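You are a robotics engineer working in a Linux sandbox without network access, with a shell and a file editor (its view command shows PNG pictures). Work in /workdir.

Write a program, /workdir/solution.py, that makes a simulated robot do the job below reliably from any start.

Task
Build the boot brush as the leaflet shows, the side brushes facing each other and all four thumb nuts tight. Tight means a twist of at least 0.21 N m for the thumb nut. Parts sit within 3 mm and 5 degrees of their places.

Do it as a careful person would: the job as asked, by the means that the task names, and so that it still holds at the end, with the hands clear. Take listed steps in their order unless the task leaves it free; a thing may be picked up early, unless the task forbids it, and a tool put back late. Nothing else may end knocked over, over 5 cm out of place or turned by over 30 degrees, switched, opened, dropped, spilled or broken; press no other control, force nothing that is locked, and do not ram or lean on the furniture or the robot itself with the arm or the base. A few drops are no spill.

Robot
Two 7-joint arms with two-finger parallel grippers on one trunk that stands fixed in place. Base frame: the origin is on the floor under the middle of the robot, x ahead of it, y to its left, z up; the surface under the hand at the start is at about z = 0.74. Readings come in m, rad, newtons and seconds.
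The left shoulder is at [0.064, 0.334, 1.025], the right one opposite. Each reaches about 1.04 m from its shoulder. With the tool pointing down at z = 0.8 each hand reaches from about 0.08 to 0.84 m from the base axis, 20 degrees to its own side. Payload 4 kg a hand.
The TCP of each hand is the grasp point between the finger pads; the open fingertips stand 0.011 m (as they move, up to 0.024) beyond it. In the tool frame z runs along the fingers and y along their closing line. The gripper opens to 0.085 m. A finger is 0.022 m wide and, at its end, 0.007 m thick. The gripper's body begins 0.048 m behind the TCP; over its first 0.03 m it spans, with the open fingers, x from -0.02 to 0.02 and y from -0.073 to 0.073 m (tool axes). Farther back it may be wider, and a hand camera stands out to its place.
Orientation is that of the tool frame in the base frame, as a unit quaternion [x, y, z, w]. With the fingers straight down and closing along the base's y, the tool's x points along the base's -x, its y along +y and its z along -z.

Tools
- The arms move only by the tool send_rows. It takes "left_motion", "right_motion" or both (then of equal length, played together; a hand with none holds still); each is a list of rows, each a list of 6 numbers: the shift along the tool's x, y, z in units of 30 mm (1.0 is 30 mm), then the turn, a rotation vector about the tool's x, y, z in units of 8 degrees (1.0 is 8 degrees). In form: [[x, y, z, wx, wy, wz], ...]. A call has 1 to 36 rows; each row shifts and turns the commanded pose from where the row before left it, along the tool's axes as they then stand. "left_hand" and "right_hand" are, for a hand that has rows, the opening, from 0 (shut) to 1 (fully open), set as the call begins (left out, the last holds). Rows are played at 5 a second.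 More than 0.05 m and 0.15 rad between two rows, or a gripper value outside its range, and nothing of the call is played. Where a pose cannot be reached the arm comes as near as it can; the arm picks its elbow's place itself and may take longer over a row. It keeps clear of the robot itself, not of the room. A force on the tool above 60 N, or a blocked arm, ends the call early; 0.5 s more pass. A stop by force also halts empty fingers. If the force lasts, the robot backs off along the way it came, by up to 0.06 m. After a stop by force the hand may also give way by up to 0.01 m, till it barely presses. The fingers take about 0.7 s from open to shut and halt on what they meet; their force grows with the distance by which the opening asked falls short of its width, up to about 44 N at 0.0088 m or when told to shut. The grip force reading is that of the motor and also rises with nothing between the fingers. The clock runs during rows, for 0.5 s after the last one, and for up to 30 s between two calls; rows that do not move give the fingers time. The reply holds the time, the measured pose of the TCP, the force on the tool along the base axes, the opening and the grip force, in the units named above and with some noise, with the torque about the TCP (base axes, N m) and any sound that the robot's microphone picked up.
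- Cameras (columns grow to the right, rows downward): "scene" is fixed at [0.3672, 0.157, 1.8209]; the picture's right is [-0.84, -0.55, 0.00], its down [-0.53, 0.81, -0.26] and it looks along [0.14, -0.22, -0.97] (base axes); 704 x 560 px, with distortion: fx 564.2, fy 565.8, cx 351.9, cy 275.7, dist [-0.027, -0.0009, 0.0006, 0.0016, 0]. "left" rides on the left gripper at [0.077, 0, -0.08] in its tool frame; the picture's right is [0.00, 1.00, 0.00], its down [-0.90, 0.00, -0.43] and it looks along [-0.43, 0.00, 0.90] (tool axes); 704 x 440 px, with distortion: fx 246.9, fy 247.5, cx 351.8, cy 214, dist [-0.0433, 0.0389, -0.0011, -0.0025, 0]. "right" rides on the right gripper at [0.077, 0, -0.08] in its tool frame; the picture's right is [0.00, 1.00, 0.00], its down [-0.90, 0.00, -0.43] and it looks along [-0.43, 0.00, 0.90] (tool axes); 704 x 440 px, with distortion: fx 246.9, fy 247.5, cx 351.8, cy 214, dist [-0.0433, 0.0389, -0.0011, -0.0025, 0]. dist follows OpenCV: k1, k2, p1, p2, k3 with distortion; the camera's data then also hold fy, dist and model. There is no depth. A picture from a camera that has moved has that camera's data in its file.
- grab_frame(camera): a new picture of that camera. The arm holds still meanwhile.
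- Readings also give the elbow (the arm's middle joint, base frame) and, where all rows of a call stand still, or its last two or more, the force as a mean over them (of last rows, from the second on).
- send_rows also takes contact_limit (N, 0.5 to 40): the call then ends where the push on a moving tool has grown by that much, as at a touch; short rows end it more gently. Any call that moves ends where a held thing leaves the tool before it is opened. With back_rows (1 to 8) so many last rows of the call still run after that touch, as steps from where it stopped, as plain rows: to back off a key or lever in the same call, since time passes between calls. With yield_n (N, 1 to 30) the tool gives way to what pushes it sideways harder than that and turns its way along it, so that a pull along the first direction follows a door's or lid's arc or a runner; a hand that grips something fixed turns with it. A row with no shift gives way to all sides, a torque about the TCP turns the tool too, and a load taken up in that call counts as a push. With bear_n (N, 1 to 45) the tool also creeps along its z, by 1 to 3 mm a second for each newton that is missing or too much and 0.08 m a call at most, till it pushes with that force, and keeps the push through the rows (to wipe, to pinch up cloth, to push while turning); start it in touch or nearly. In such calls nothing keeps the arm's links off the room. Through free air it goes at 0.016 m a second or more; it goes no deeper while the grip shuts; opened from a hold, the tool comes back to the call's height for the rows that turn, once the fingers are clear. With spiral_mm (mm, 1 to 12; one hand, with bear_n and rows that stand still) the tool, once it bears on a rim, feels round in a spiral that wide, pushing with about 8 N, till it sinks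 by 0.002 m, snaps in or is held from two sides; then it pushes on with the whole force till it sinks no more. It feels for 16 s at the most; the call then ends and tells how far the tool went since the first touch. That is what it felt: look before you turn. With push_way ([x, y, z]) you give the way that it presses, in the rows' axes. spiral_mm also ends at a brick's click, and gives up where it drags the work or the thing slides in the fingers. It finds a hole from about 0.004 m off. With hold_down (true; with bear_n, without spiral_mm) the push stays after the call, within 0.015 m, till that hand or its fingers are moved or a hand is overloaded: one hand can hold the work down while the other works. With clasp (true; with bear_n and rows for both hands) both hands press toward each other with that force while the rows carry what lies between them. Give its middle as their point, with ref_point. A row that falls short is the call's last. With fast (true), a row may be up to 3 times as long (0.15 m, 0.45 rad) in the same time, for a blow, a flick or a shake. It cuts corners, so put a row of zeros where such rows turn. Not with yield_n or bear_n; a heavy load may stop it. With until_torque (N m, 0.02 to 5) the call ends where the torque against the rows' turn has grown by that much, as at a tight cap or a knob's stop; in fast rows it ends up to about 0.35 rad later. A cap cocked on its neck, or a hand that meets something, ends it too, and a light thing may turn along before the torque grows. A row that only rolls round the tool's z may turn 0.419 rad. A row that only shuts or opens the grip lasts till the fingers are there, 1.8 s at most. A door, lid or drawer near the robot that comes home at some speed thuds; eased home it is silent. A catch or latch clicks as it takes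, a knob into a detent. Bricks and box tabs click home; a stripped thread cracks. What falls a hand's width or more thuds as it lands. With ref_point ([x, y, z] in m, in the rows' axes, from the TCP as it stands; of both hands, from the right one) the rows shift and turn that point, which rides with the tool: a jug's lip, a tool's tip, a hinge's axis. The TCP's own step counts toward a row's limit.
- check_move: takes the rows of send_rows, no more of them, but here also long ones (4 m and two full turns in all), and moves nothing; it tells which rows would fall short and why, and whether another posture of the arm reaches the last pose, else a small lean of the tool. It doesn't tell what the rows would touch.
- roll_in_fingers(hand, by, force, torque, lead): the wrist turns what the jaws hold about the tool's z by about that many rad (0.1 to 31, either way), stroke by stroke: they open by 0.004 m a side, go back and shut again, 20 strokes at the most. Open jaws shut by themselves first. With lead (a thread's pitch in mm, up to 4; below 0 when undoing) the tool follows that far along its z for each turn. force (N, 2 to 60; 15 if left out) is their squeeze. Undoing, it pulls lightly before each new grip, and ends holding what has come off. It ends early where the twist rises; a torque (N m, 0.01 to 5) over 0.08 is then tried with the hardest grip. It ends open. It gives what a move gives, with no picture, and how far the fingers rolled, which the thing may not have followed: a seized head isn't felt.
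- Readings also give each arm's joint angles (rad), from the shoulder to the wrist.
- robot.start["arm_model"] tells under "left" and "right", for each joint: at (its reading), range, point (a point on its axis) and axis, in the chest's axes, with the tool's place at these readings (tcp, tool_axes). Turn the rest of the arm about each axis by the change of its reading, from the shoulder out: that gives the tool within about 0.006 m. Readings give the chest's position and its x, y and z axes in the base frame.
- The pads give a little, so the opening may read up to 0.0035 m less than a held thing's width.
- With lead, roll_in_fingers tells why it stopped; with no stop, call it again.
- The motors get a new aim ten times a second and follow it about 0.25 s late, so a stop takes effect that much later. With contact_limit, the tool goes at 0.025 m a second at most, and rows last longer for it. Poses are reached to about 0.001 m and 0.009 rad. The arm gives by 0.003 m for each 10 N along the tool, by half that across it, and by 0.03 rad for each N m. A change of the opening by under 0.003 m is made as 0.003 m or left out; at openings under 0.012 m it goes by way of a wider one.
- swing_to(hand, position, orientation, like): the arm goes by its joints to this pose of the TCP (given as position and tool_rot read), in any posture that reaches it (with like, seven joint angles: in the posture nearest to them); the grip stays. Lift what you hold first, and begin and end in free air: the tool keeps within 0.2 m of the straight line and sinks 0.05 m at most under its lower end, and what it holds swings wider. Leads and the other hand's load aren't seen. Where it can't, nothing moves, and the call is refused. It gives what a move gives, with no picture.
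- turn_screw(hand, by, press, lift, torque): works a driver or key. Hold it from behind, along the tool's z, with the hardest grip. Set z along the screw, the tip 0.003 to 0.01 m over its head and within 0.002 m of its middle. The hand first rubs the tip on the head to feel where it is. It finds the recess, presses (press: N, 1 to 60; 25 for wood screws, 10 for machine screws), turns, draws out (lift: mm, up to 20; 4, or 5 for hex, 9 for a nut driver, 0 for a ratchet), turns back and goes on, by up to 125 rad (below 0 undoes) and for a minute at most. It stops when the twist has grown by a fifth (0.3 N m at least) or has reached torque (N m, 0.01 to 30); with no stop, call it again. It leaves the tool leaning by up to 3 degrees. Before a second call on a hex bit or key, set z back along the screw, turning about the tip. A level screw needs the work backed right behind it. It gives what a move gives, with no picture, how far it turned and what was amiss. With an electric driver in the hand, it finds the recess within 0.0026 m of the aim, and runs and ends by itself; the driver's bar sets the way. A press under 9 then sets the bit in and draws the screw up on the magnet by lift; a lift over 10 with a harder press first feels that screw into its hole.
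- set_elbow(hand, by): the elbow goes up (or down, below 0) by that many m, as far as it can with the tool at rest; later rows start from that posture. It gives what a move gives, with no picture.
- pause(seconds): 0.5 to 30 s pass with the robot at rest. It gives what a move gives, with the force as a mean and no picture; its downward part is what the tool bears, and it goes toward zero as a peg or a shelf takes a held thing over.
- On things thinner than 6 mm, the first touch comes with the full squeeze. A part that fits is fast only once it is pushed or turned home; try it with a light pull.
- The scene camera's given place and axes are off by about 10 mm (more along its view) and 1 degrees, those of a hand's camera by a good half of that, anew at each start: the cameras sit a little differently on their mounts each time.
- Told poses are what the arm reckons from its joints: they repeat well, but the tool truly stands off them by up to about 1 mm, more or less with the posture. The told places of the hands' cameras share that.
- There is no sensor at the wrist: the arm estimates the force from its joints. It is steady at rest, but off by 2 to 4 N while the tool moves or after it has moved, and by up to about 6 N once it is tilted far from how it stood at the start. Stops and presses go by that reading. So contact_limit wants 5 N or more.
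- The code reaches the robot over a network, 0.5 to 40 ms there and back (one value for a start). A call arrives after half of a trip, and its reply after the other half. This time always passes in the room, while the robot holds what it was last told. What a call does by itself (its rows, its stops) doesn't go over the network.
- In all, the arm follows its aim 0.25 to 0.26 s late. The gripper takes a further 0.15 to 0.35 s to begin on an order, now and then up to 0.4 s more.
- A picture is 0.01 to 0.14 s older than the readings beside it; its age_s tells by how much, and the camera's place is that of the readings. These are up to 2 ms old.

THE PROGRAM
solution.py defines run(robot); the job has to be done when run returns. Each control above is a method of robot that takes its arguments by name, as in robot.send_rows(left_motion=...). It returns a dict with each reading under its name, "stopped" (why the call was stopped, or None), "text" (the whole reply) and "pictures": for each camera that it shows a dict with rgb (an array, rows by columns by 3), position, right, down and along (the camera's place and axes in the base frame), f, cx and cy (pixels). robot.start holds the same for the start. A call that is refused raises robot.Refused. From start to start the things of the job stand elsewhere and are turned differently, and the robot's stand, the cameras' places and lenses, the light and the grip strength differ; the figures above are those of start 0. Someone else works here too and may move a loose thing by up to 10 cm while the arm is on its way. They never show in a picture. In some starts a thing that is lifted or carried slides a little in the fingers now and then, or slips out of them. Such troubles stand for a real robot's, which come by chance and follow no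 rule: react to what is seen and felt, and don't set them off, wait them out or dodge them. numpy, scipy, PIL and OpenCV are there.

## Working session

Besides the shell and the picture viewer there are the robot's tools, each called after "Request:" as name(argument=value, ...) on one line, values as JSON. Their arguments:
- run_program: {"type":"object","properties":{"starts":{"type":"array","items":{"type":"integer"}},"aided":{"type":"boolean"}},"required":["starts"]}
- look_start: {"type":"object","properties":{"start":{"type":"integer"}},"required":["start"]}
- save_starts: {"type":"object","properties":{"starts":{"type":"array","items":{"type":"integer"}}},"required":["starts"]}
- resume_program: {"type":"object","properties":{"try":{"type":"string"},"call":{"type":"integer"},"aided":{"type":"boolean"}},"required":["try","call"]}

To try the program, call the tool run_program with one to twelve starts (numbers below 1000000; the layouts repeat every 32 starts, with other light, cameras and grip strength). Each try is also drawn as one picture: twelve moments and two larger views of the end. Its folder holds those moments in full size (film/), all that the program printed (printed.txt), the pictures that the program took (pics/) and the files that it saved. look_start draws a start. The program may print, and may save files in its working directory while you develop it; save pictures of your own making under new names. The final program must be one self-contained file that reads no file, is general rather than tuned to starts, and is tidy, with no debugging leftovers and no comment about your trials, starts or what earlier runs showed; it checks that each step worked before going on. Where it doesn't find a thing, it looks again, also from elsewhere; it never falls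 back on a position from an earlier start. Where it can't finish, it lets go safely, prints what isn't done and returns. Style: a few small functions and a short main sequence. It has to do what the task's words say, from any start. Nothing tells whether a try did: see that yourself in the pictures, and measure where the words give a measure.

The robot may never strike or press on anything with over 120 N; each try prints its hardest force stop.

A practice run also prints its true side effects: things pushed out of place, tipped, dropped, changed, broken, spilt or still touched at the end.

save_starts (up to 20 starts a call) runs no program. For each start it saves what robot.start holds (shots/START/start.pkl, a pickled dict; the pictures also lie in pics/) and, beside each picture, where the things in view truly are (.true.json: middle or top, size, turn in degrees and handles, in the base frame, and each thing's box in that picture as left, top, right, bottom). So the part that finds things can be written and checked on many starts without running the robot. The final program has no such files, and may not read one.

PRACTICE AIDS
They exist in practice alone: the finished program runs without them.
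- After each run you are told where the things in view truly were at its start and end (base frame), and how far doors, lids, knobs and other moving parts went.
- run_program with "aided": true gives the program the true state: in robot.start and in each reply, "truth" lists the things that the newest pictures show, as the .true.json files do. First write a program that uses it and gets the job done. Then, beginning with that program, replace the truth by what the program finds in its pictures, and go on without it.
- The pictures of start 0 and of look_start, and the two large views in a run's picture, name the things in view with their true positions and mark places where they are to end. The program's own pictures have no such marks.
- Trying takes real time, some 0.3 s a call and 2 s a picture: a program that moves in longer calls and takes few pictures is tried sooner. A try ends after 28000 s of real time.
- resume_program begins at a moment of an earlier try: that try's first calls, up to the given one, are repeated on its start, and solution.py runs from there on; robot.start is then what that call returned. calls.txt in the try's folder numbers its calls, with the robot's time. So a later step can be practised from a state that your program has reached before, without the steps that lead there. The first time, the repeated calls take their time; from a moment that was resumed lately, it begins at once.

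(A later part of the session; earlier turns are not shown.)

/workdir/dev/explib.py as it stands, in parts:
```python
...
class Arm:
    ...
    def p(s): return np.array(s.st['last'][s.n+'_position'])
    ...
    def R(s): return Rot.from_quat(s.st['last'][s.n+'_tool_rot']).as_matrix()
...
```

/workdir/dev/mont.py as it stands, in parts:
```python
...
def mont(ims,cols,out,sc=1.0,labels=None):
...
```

View /workdir/pics/a.png

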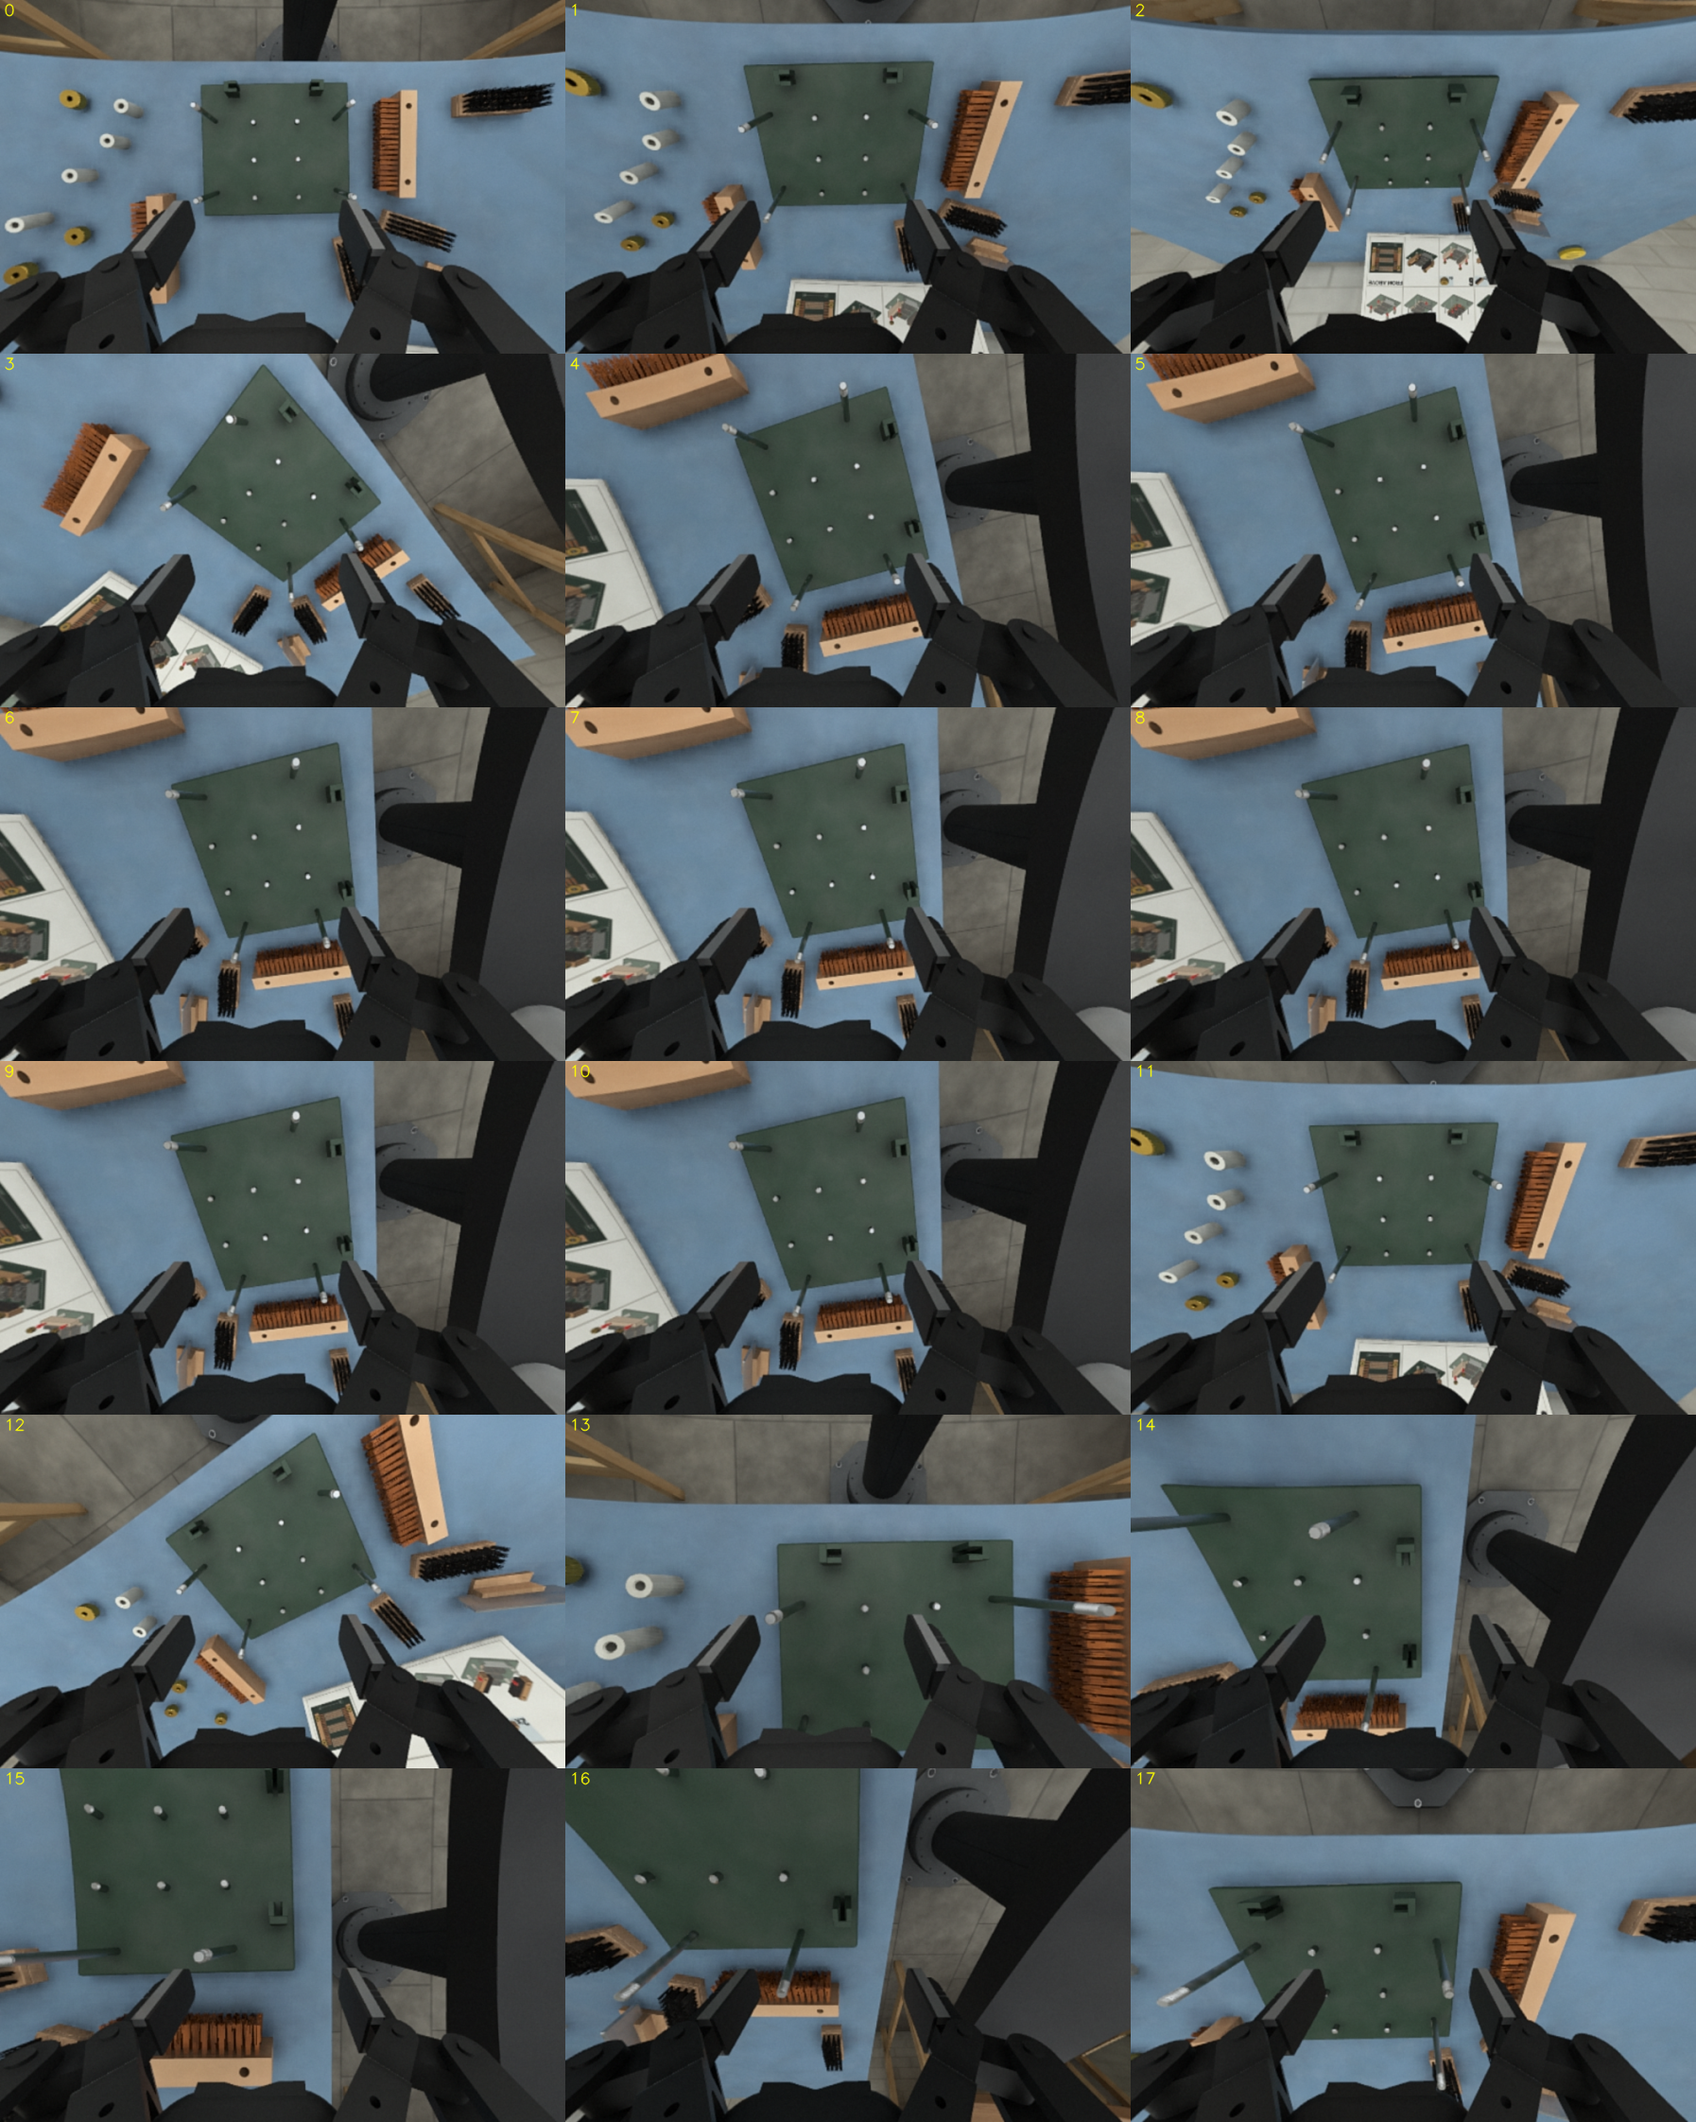

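View /workdir/pics/b.png

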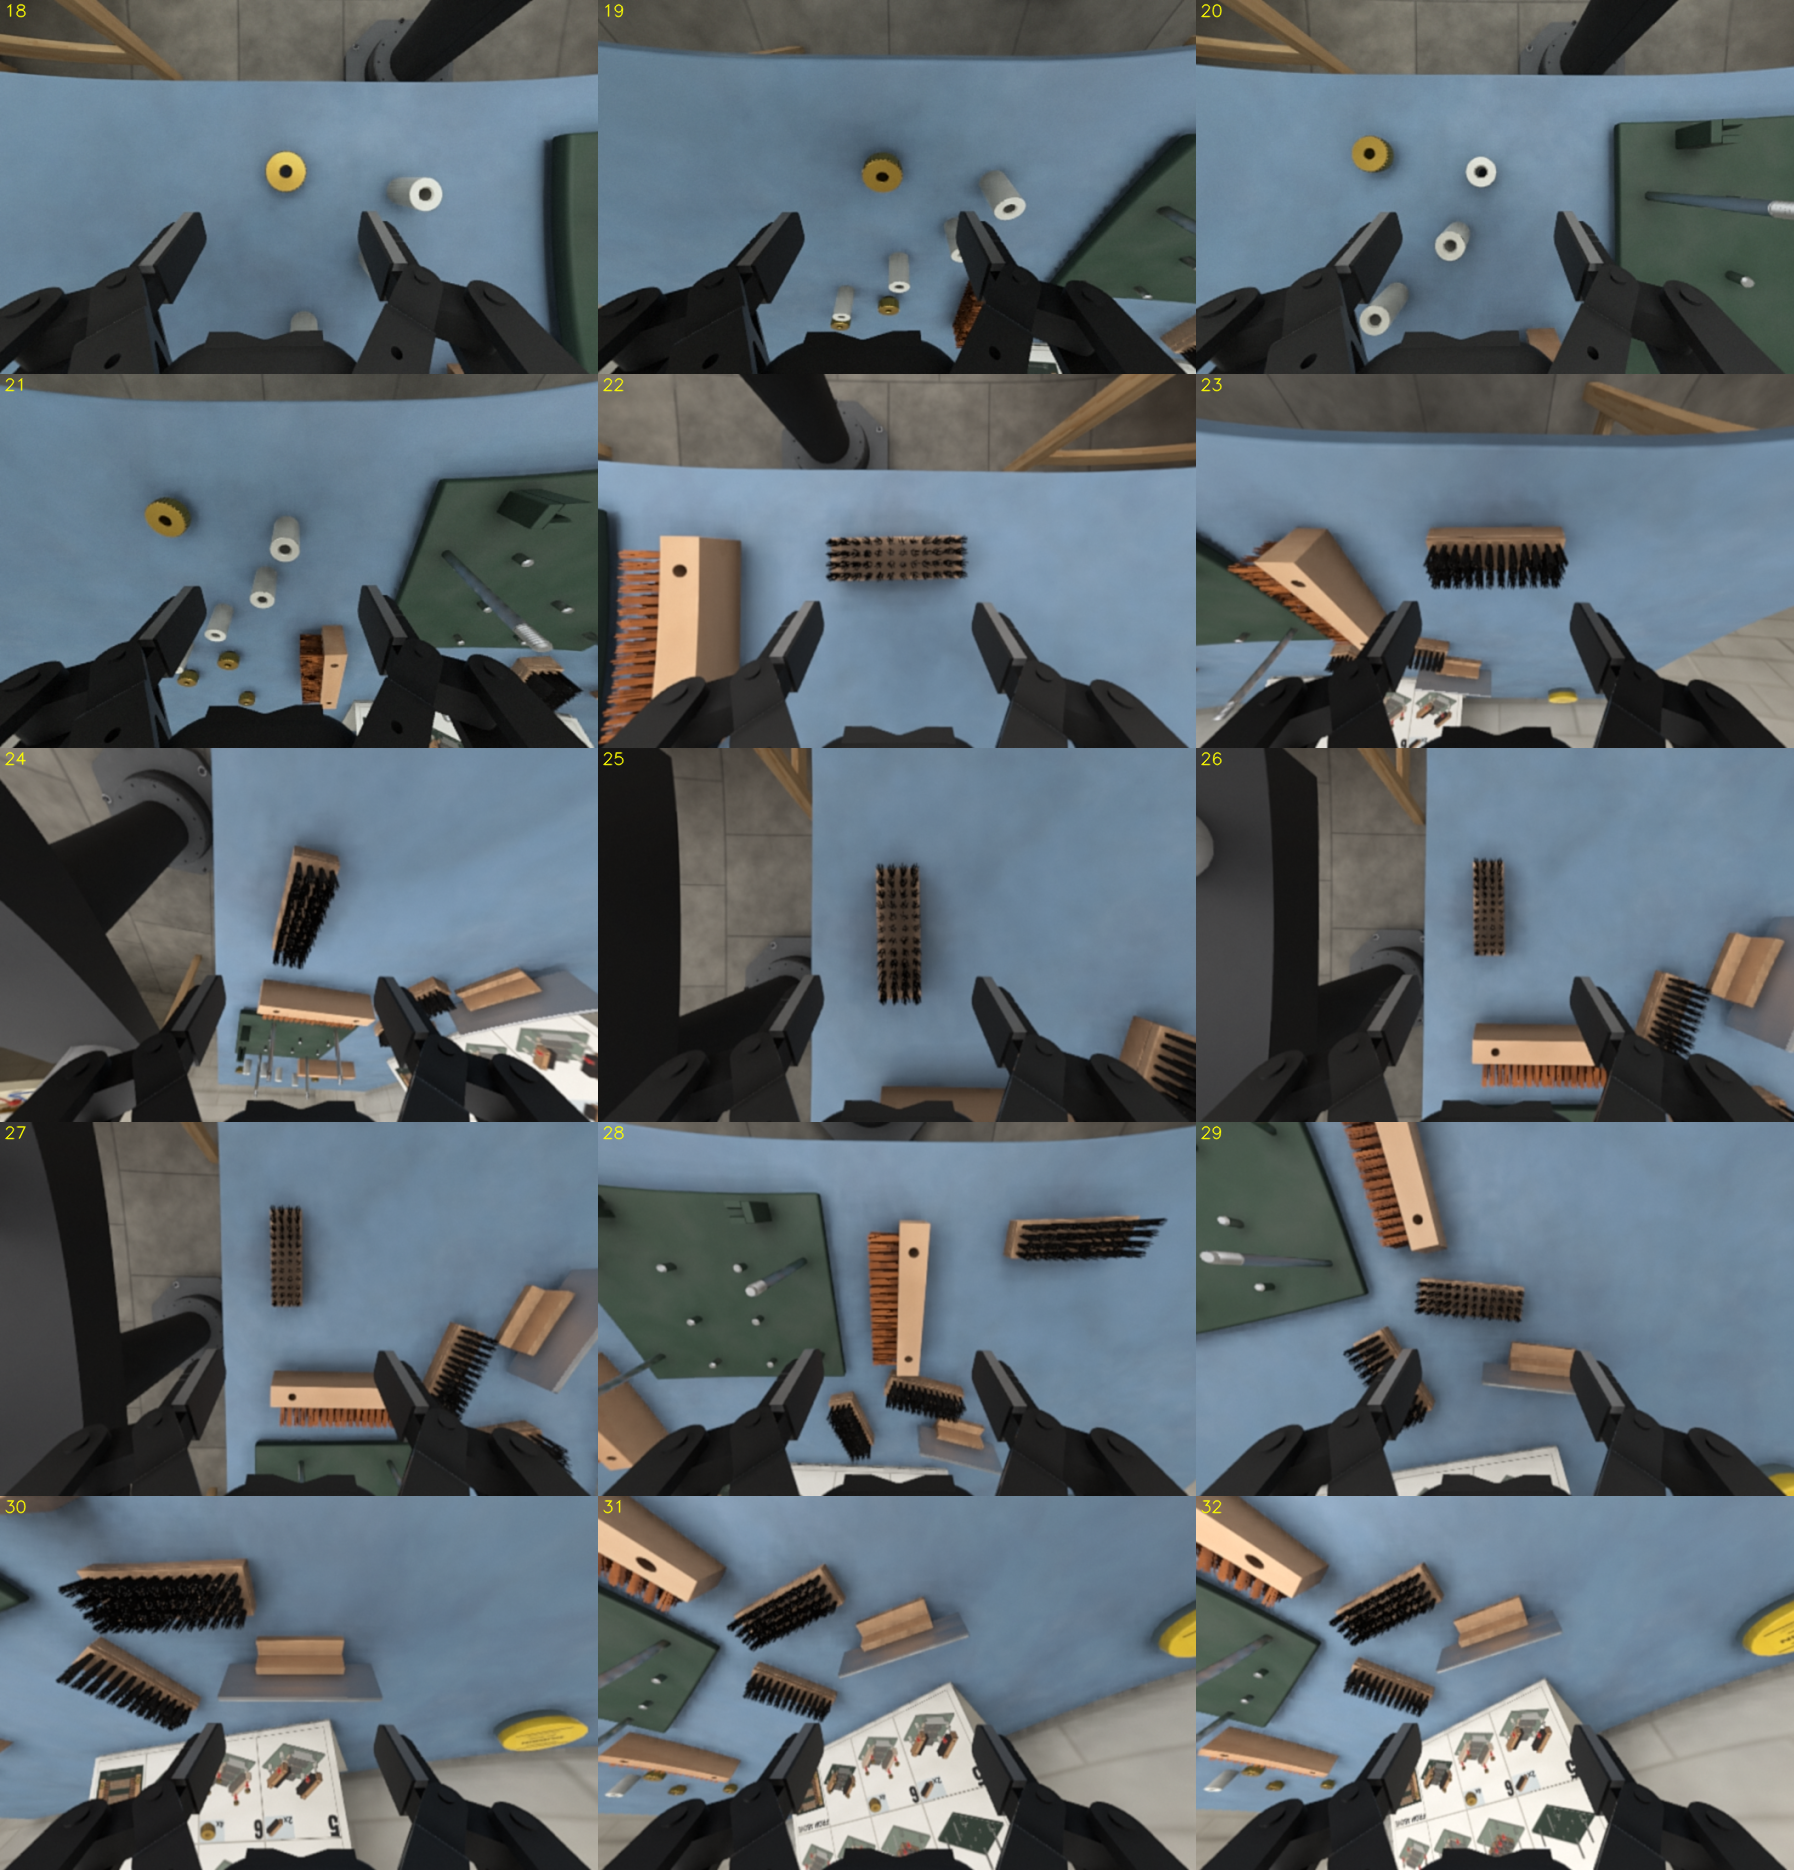

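```bash
cd /workdir; cat > dev/geo.py <<'EOF'
import numpy as np, cv2, pickle
from scipy.spatial.transform import Rotation as Rot
from scipy.optimize import least_squares
np.set_printoptions(precision=4, suppress=True, linewidth=200)
class Cam:
    def __init__(s,pic,corr=np.zeros(6)):
        s.rgb=pic['rgb']; s.pic=pic
        A=np.array([pic['right'],pic['down'],pic['along']]).T
        u,_,vt=np.linalg.svd(A); A=u@vt
        s.p=np.array(pic['position'])+A@corr[:3]
        s.R=A@Rot.from_rotvec(corr[3:6]).as_matrix()
        s.f=np.array([pic['f'],pic['fy']]); s.c=np.array([pic['cx'],pic['cy']]); s.d=np.array(pic['dist'],float)
    def dis(s,x,y):
        k1,k2,p1,p2,k3=s.d; r=x*x+y*y; g=1+k1*r+k2*r*r+k3*r**3
        return x*g+2*p1*x*y+p2*(r+2*x*x), y*g+p1*(r+2*y*y)+2*p2*x*y
    def proj(s,X):
        Y=(np.asarray(X,float)-s.p)@s.R
        x,y=s.dis(Y[...,0]/Y[...,2],Y[...,1]/Y[...,2])
        return np.stack([x,y],-1)*s.f+s.c
    def ray(s,uv):
        t=(np.asarray(uv,float)-s.c)/s.f; x=t.copy()
        for i in range(30):
            a,b=s.dis(x[...,0],x[...,1]); x=x+0.8*(t-np.stack([a,b],-1))
        return np.concatenate([x,np.ones(x.shape[:-1]+(1,))],-1)@s.R.T
    def onz(s,uv,z):
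        r=s.ray(uv); return s.p+r*((z-s.p[2])/r[...,2])[...,None]
    def ortho(s,c,ex,ey,nx,ny,res):
        i,j=np.meshgrid(np.arange(nx)-(nx-1)/2,np.arange(ny)-(ny-1)/2)
        X=np.array(c)+res*(i[...,None]*np.array(ex)+j[...,None]*np.array(ey))
        uv=s.proj(X).astype(np.float32)
        return cv2.remap(s.rgb,uv[...,0],uv[...,1],cv2.INTER_CUBIC)
def crop(cam,X,r=25,sc=8):
    uv=cam.proj(X); 
    M=np.array([[1/sc,0,uv[0]-r+0.5/sc],[0,1/sc,uv[1]-r+0.5/sc]])
    return cv2.warpAffine(cam.rgb,M,(2*r*sc,2*r*sc),flags=cv2.INTER_CUBIC|cv2.WARP_INVERSE_MAP)
EOF
cat > dev/t1.py <<'EOF'
import sys; sys.path.insert(0,'dev')
from geo import *; from mont import mont
P=pickle.load(open('runs/005_start0/pics.pkl','rb'))
C=[Cam(p[4]) for p in P]
for i in (0,1,3,14,22,30):
    print(i,(C[i].p-P[i][2])@P[i][3], (P[i][3].T@C[i].R).ravel())
def blobs(c):
    g=c.rgb.min(2).astype(np.float32)
    th=g-cv2.morphologyEx(g,cv2.MORPH_OPEN,np.ones((15,15),np.uint8))
    n,l,st,ce=cv2.connectedComponentsWithStats((th>70).astype(np.uint8))
    out=[]
    for k in range(1,n):
        if 4<st[k,4]<200:
            m=cv2.dilate((l==k).astype(np.uint8),np.ones((3,3)))>0
            y,x=np.nonzero(m); w=np.clip(th[m]/th[m].max()-0.45,0,0.35)
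            out.append([x@w/w.sum(),y@w/w.sum()])
    return np.array(out)
B=[blobs(c) for c in C[:18]]
X=C[0].onz(B[0],0.762); X=X[(abs(X[:,1]+.104)<0.06)&(abs(X[:,0]-.501)<0.11)]; print(X)
corr=np.zeros(6)
for it,tol in enumerate((15,5,2)):
    obs=[]
    for i in range(18):
        uv=Cam(P[i][4],corr).proj(X)
        for j in range(len(X)):
            d=np.linalg.norm(B[i]-uv[j],axis=1)
            if d.min()<tol: obs.append((i,j,B[i][d.argmin()]))
    def f(x):
        cs=[Cam(p[4],x[:6]) for p in P[:18]]; Y=x[6:].reshape(-1,3)
        return np.concatenate([cs[i].proj(Y[j])-u for i,j,u in obs])
    r=least_squares(f,np.r_[corr,X.ravel()],loss='soft_l1',f_scale=0.5); corr=r.x[:6]; X=r.x[6:].reshape(-1,3)
    print(len(obs),np.sqrt(np.mean(r.fun**2)),corr); 
print(X)
e=r.fun.reshape(-1,2)
for i in range(18): print(i,np.mean([e[k] for k,o in enumerate(obs) if o[0]==i],0),np.std([e[k] for k,o in enumerate(obs) if o[0]==i],0))
np.save('dev/corr0R.npy',corr)
ims=[crop(Cam(P[i][4],corr),X[j],14,10) for i in (13,14,15,16) for j in (0,1,2,3)]
mont(ims,4,'pics/a.png')
EOF
python3 dev/t1.py
```

```text
0 [ 0.0768 -0.0001 -0.0806] [-0.0001 -0.9033 -0.429   1.     -0.0003  0.0002 -0.0003 -0.429   0.9033]
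1 [ 0.0769 -0.     -0.0802] [-0.0009 -0.9025 -0.4306  1.     -0.0006 -0.0009  0.0006 -0.4306  0.9025]
3 [ 0.0769 -0.0002 -0.0801] [-0.0019 -0.9037 -0.4282  1.     -0.0015 -0.0013  0.0005 -0.4282  0.9037]
14 [ 0.0768 -0.0003 -0.0804] [ 0.0004 -0.9028 -0.4301  1.      0.0009 -0.0008  0.0011 -0.4301  0.9028]
22 [ 0.0774 -0.0003 -0.0801] [-0.0016 -0.9024 -0.4309  1.     -0.0011 -0.0016  0.0009 -0.4309  0.9024]
30 [ 0.0769 -0.0007 -0.0801] [-0.0012 -0.9021 -0.4316  1.     -0.0007 -0.0012  0.0008 -0.4316  0.9021]
[[ 0.4478 -0.1527  0.762 ]
 [ 0.4463 -0.0794  0.762 ]
 [ 0.5092 -0.0782  0.762 ]
 [ 0.5108 -0.1514  0.762 ]
 [ 0.5732 -0.1501  0.762 ]
 [ 0.5721 -0.0768  0.762 ]]
50 0.3209130379496661 [ 0.011   0.006   0.0006 -0.0111 -0.0002  0.0058]
102 0.40913923506398925 [ 0.0097  0.0059 -0.0001 -0.0127  0.0027  0.0053]
101 0.3284825212260668 [ 0.0096  0.0059  0.0004 -0.0122  0.0031  0.0058]
[[ 0.4586 -0.1413  0.7649]
 [ 0.4576 -0.0693  0.7647]
 [ 0.5197 -0.0685  0.7645]
 [ 0.5206 -0.1406  0.765 ]
 [ 0.5829 -0.1397  0.7641]
 [ 0.5819 -0.0677  0.764 ]]
0 [-0.423   0.1453] [0.2267 0.1343]
1 [-0.2929 -0.5121] [0.1193 0.0804]
2 [-0.4196 -0.0524] [0.0841 0.1543]
3 [ 0.2804 -0.5315] [0.0737 0.1705]
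4 [0.1363 0.1686] [0.2143 0.1191]
5 [0.3452 0.1229] [0.1526 0.1842]
6 [-0.0991  0.0329] [0.0813 0.1816]
7 [0.0921 0.0947] [0.0713 0.0875]
8 [-0.0691 -0.1023] [0.1207 0.1858]
9 [-0.1222  0.1222] [0.1508 0.2045]
10 [-0.1089  0.217 ] [0.1475 0.1587]
11 [0.3489 0.108 ] [0.1044 0.1532]
12 [0.6477 0.2614] [0.2088 0.1629]
13 [-0.365  -0.2305] [0.1523 0.0788]
14 [ 0.2471 -0.1969] [0.4214 0.0952]
15 [-0.3177 -0.1434] [0.1072 0.1825]
16 [0.2457 0.0439] [0.5134 0.5511]
17 [0.172  0.2023] [0.1094 0.1466]
```

View /workdir/pics/a.png

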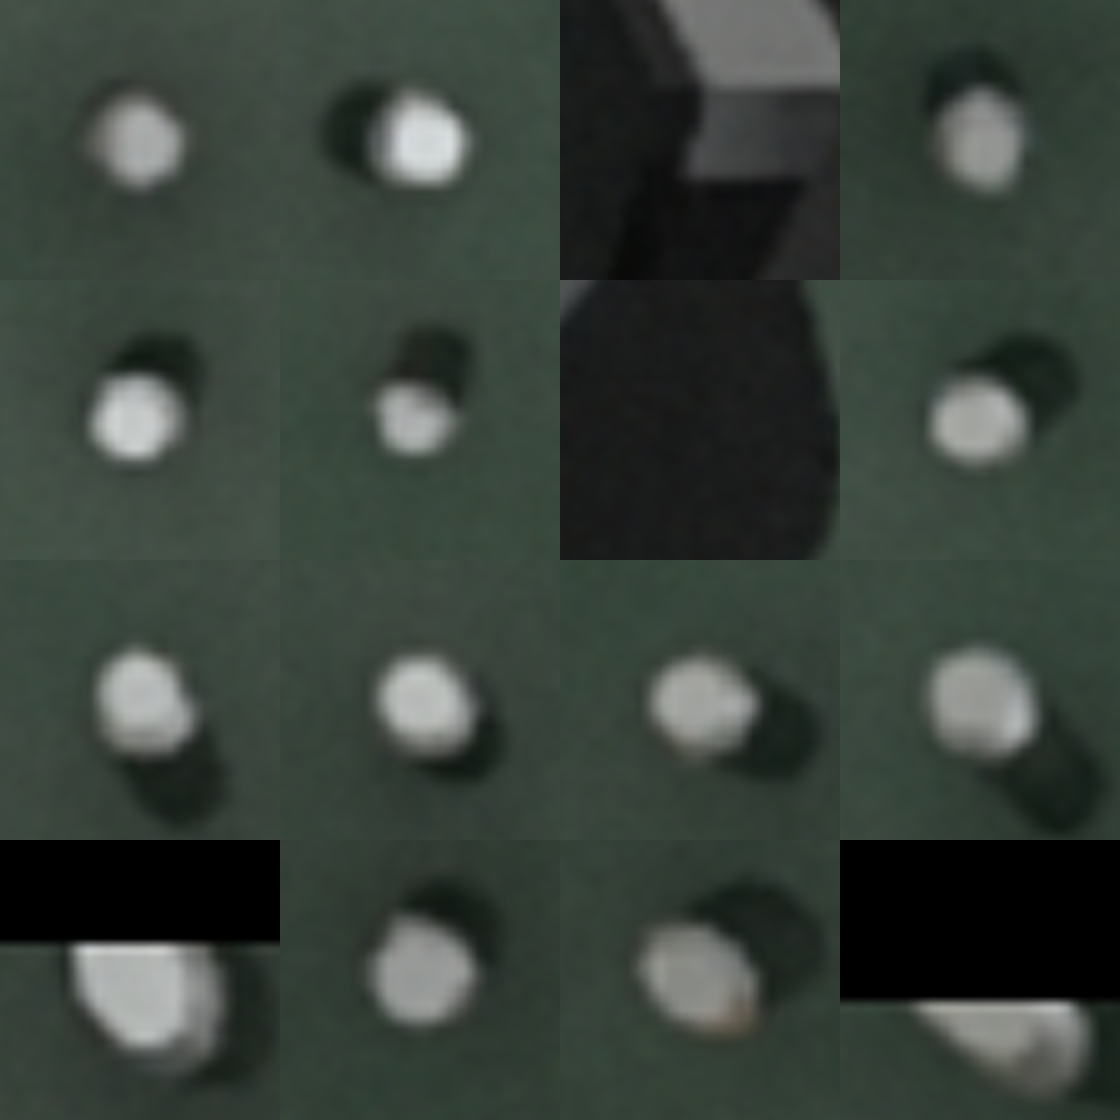

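```bash
cd /workdir; cat > dev/t2.py <<'EOF'
import sys; sys.path.insert(0,'dev')
from geo import *; from mont import mont
P=pickle.load(open('runs/005_start0/pics.pkl','rb'))
corr=np.load('dev/corr0R.npy')
C=[Cam(p[4],corr) for p in P]
a=np.radians(0.75); eu=np.array([np.cos(a),np.sin(a),0]); ev=np.array([-np.sin(a),np.cos(a),0]); ez=np.array([0,0,1.])
O=np.array([0.5202,-0.1045,0.74])  # middle pin pair
def W(u,v,z): return O+u*eu+v*ev+z*ez
def grid(im,res,step=0.01):
    im=im.copy(); h,w=im.shape[:2]
    for k in range(-30,31):
        x=int(round((w-1)/2+k*step/res)); y=int(round((h-1)/2+k*step/res))
        for m in range(-30,31):
            yy=int(round((h-1)/2+m*step/res))
            if 0<=x<w and 0<=yy<h: cv2.circle(im,(x,yy),2 if (k==0 or m==0) else 1,(255,0,0) if (k%5 or m%5) else (255,255,0),-1)
    return im
def bright(im,g=0.55): return (255*(im/255.)**g).astype(np.uint8)
if __name__=='__main__':
    ims=[grid(bright(C[i].ortho(W(-0.02,0,0.012),ev,eu,800,760,0.0004)),0.0004) for i in (0,11)]
    mont(ims,2,'pics/a.png')
EOF
python3 dev/t2.py
```

```text
(no output)
```

View /workdir/pics/a.png

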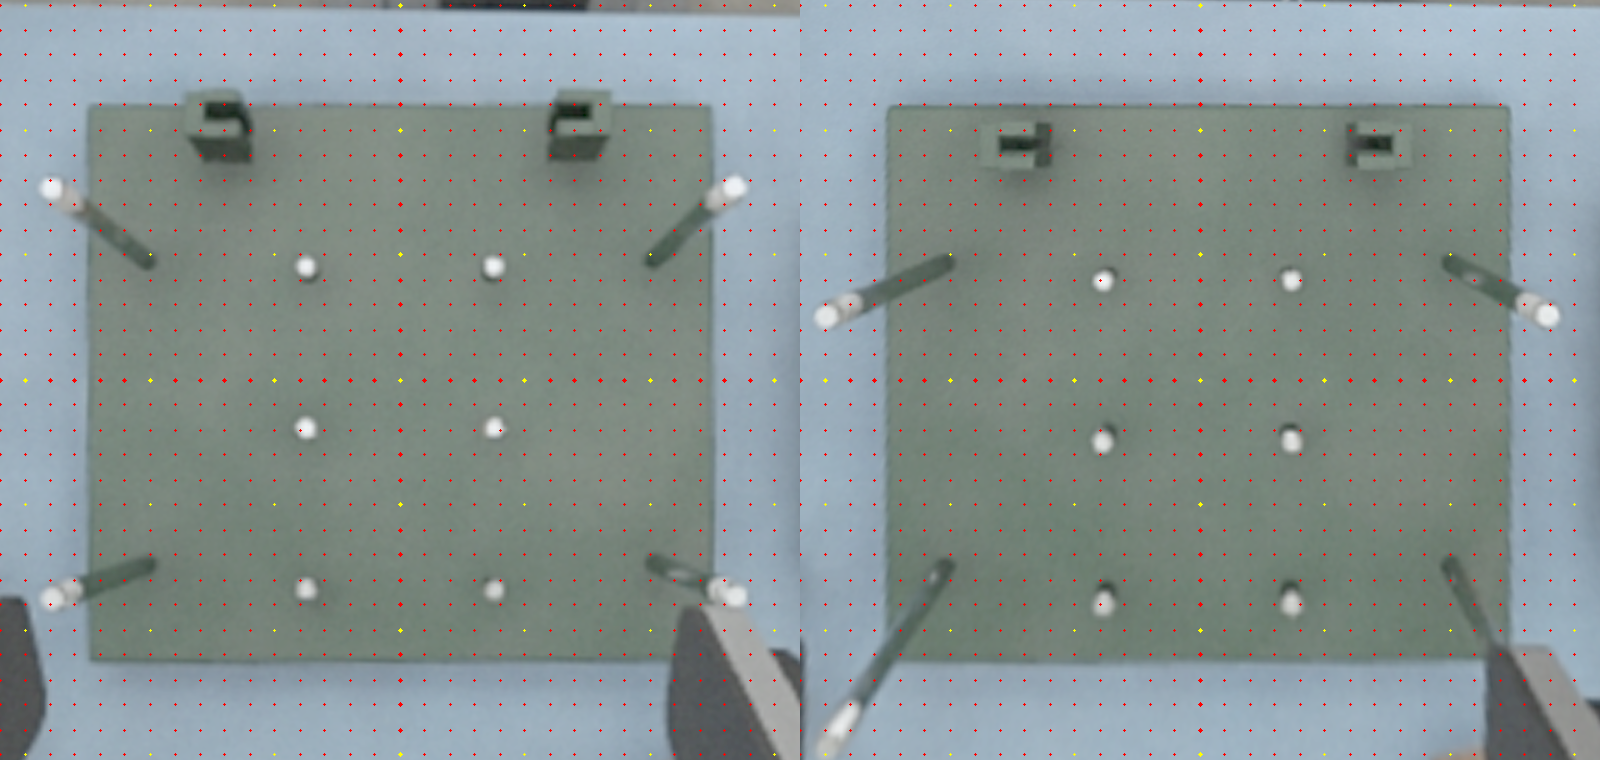

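```bash
cd /workdir; cat > dev/t3.py <<'EOF'
import sys; sys.path.insert(0,'dev')
from t2 import *
ims=[];lab=[]
for i,v in ((13,-1),(14,-1),(11,-1),(1,-1),(15,1),(16,1),(17,1),(11,1)):
    ims.append(grid(bright(C[i].ortho(W(-0.114,0.07*v,0.042),ev,eu,400,400,0.0001)),0.0001,0.005)); lab.append(i)
for i,u,v in ((13,-0.066,-.1),(14,-0.066,-.1),(15,-0.066,.1),(17,-0.066,.1),(16,-0.066,.1),(3,-0.066,-.1),(0,0.054,-.1),(12,0.054,.1)):
    ims.append(grid(C[i].ortho(W(u,v,0.101),ev,eu,400,400,0.0001),0.0001,0.005)); lab.append(i)
mont(ims,4,'pics/a.png',1,lab)
for i in lab[:8]: print(i,(C[i].p-O))
EOF
python3 dev/t3.py
```

```text
13 [-0.0856 -0.0549  0.2195]
14 [-0.1187 -0.1206  0.2126]
11 [-0.116   0.0101  0.306 ]
1 [-0.1157  0.0102  0.3054]
15 [-0.1191  0.0891  0.2195]
16 [-0.1196 -0.0243  0.1991]
17 [-0.1667  0.0749  0.2121]
11 [-0.116   0.0101  0.306 ]
```

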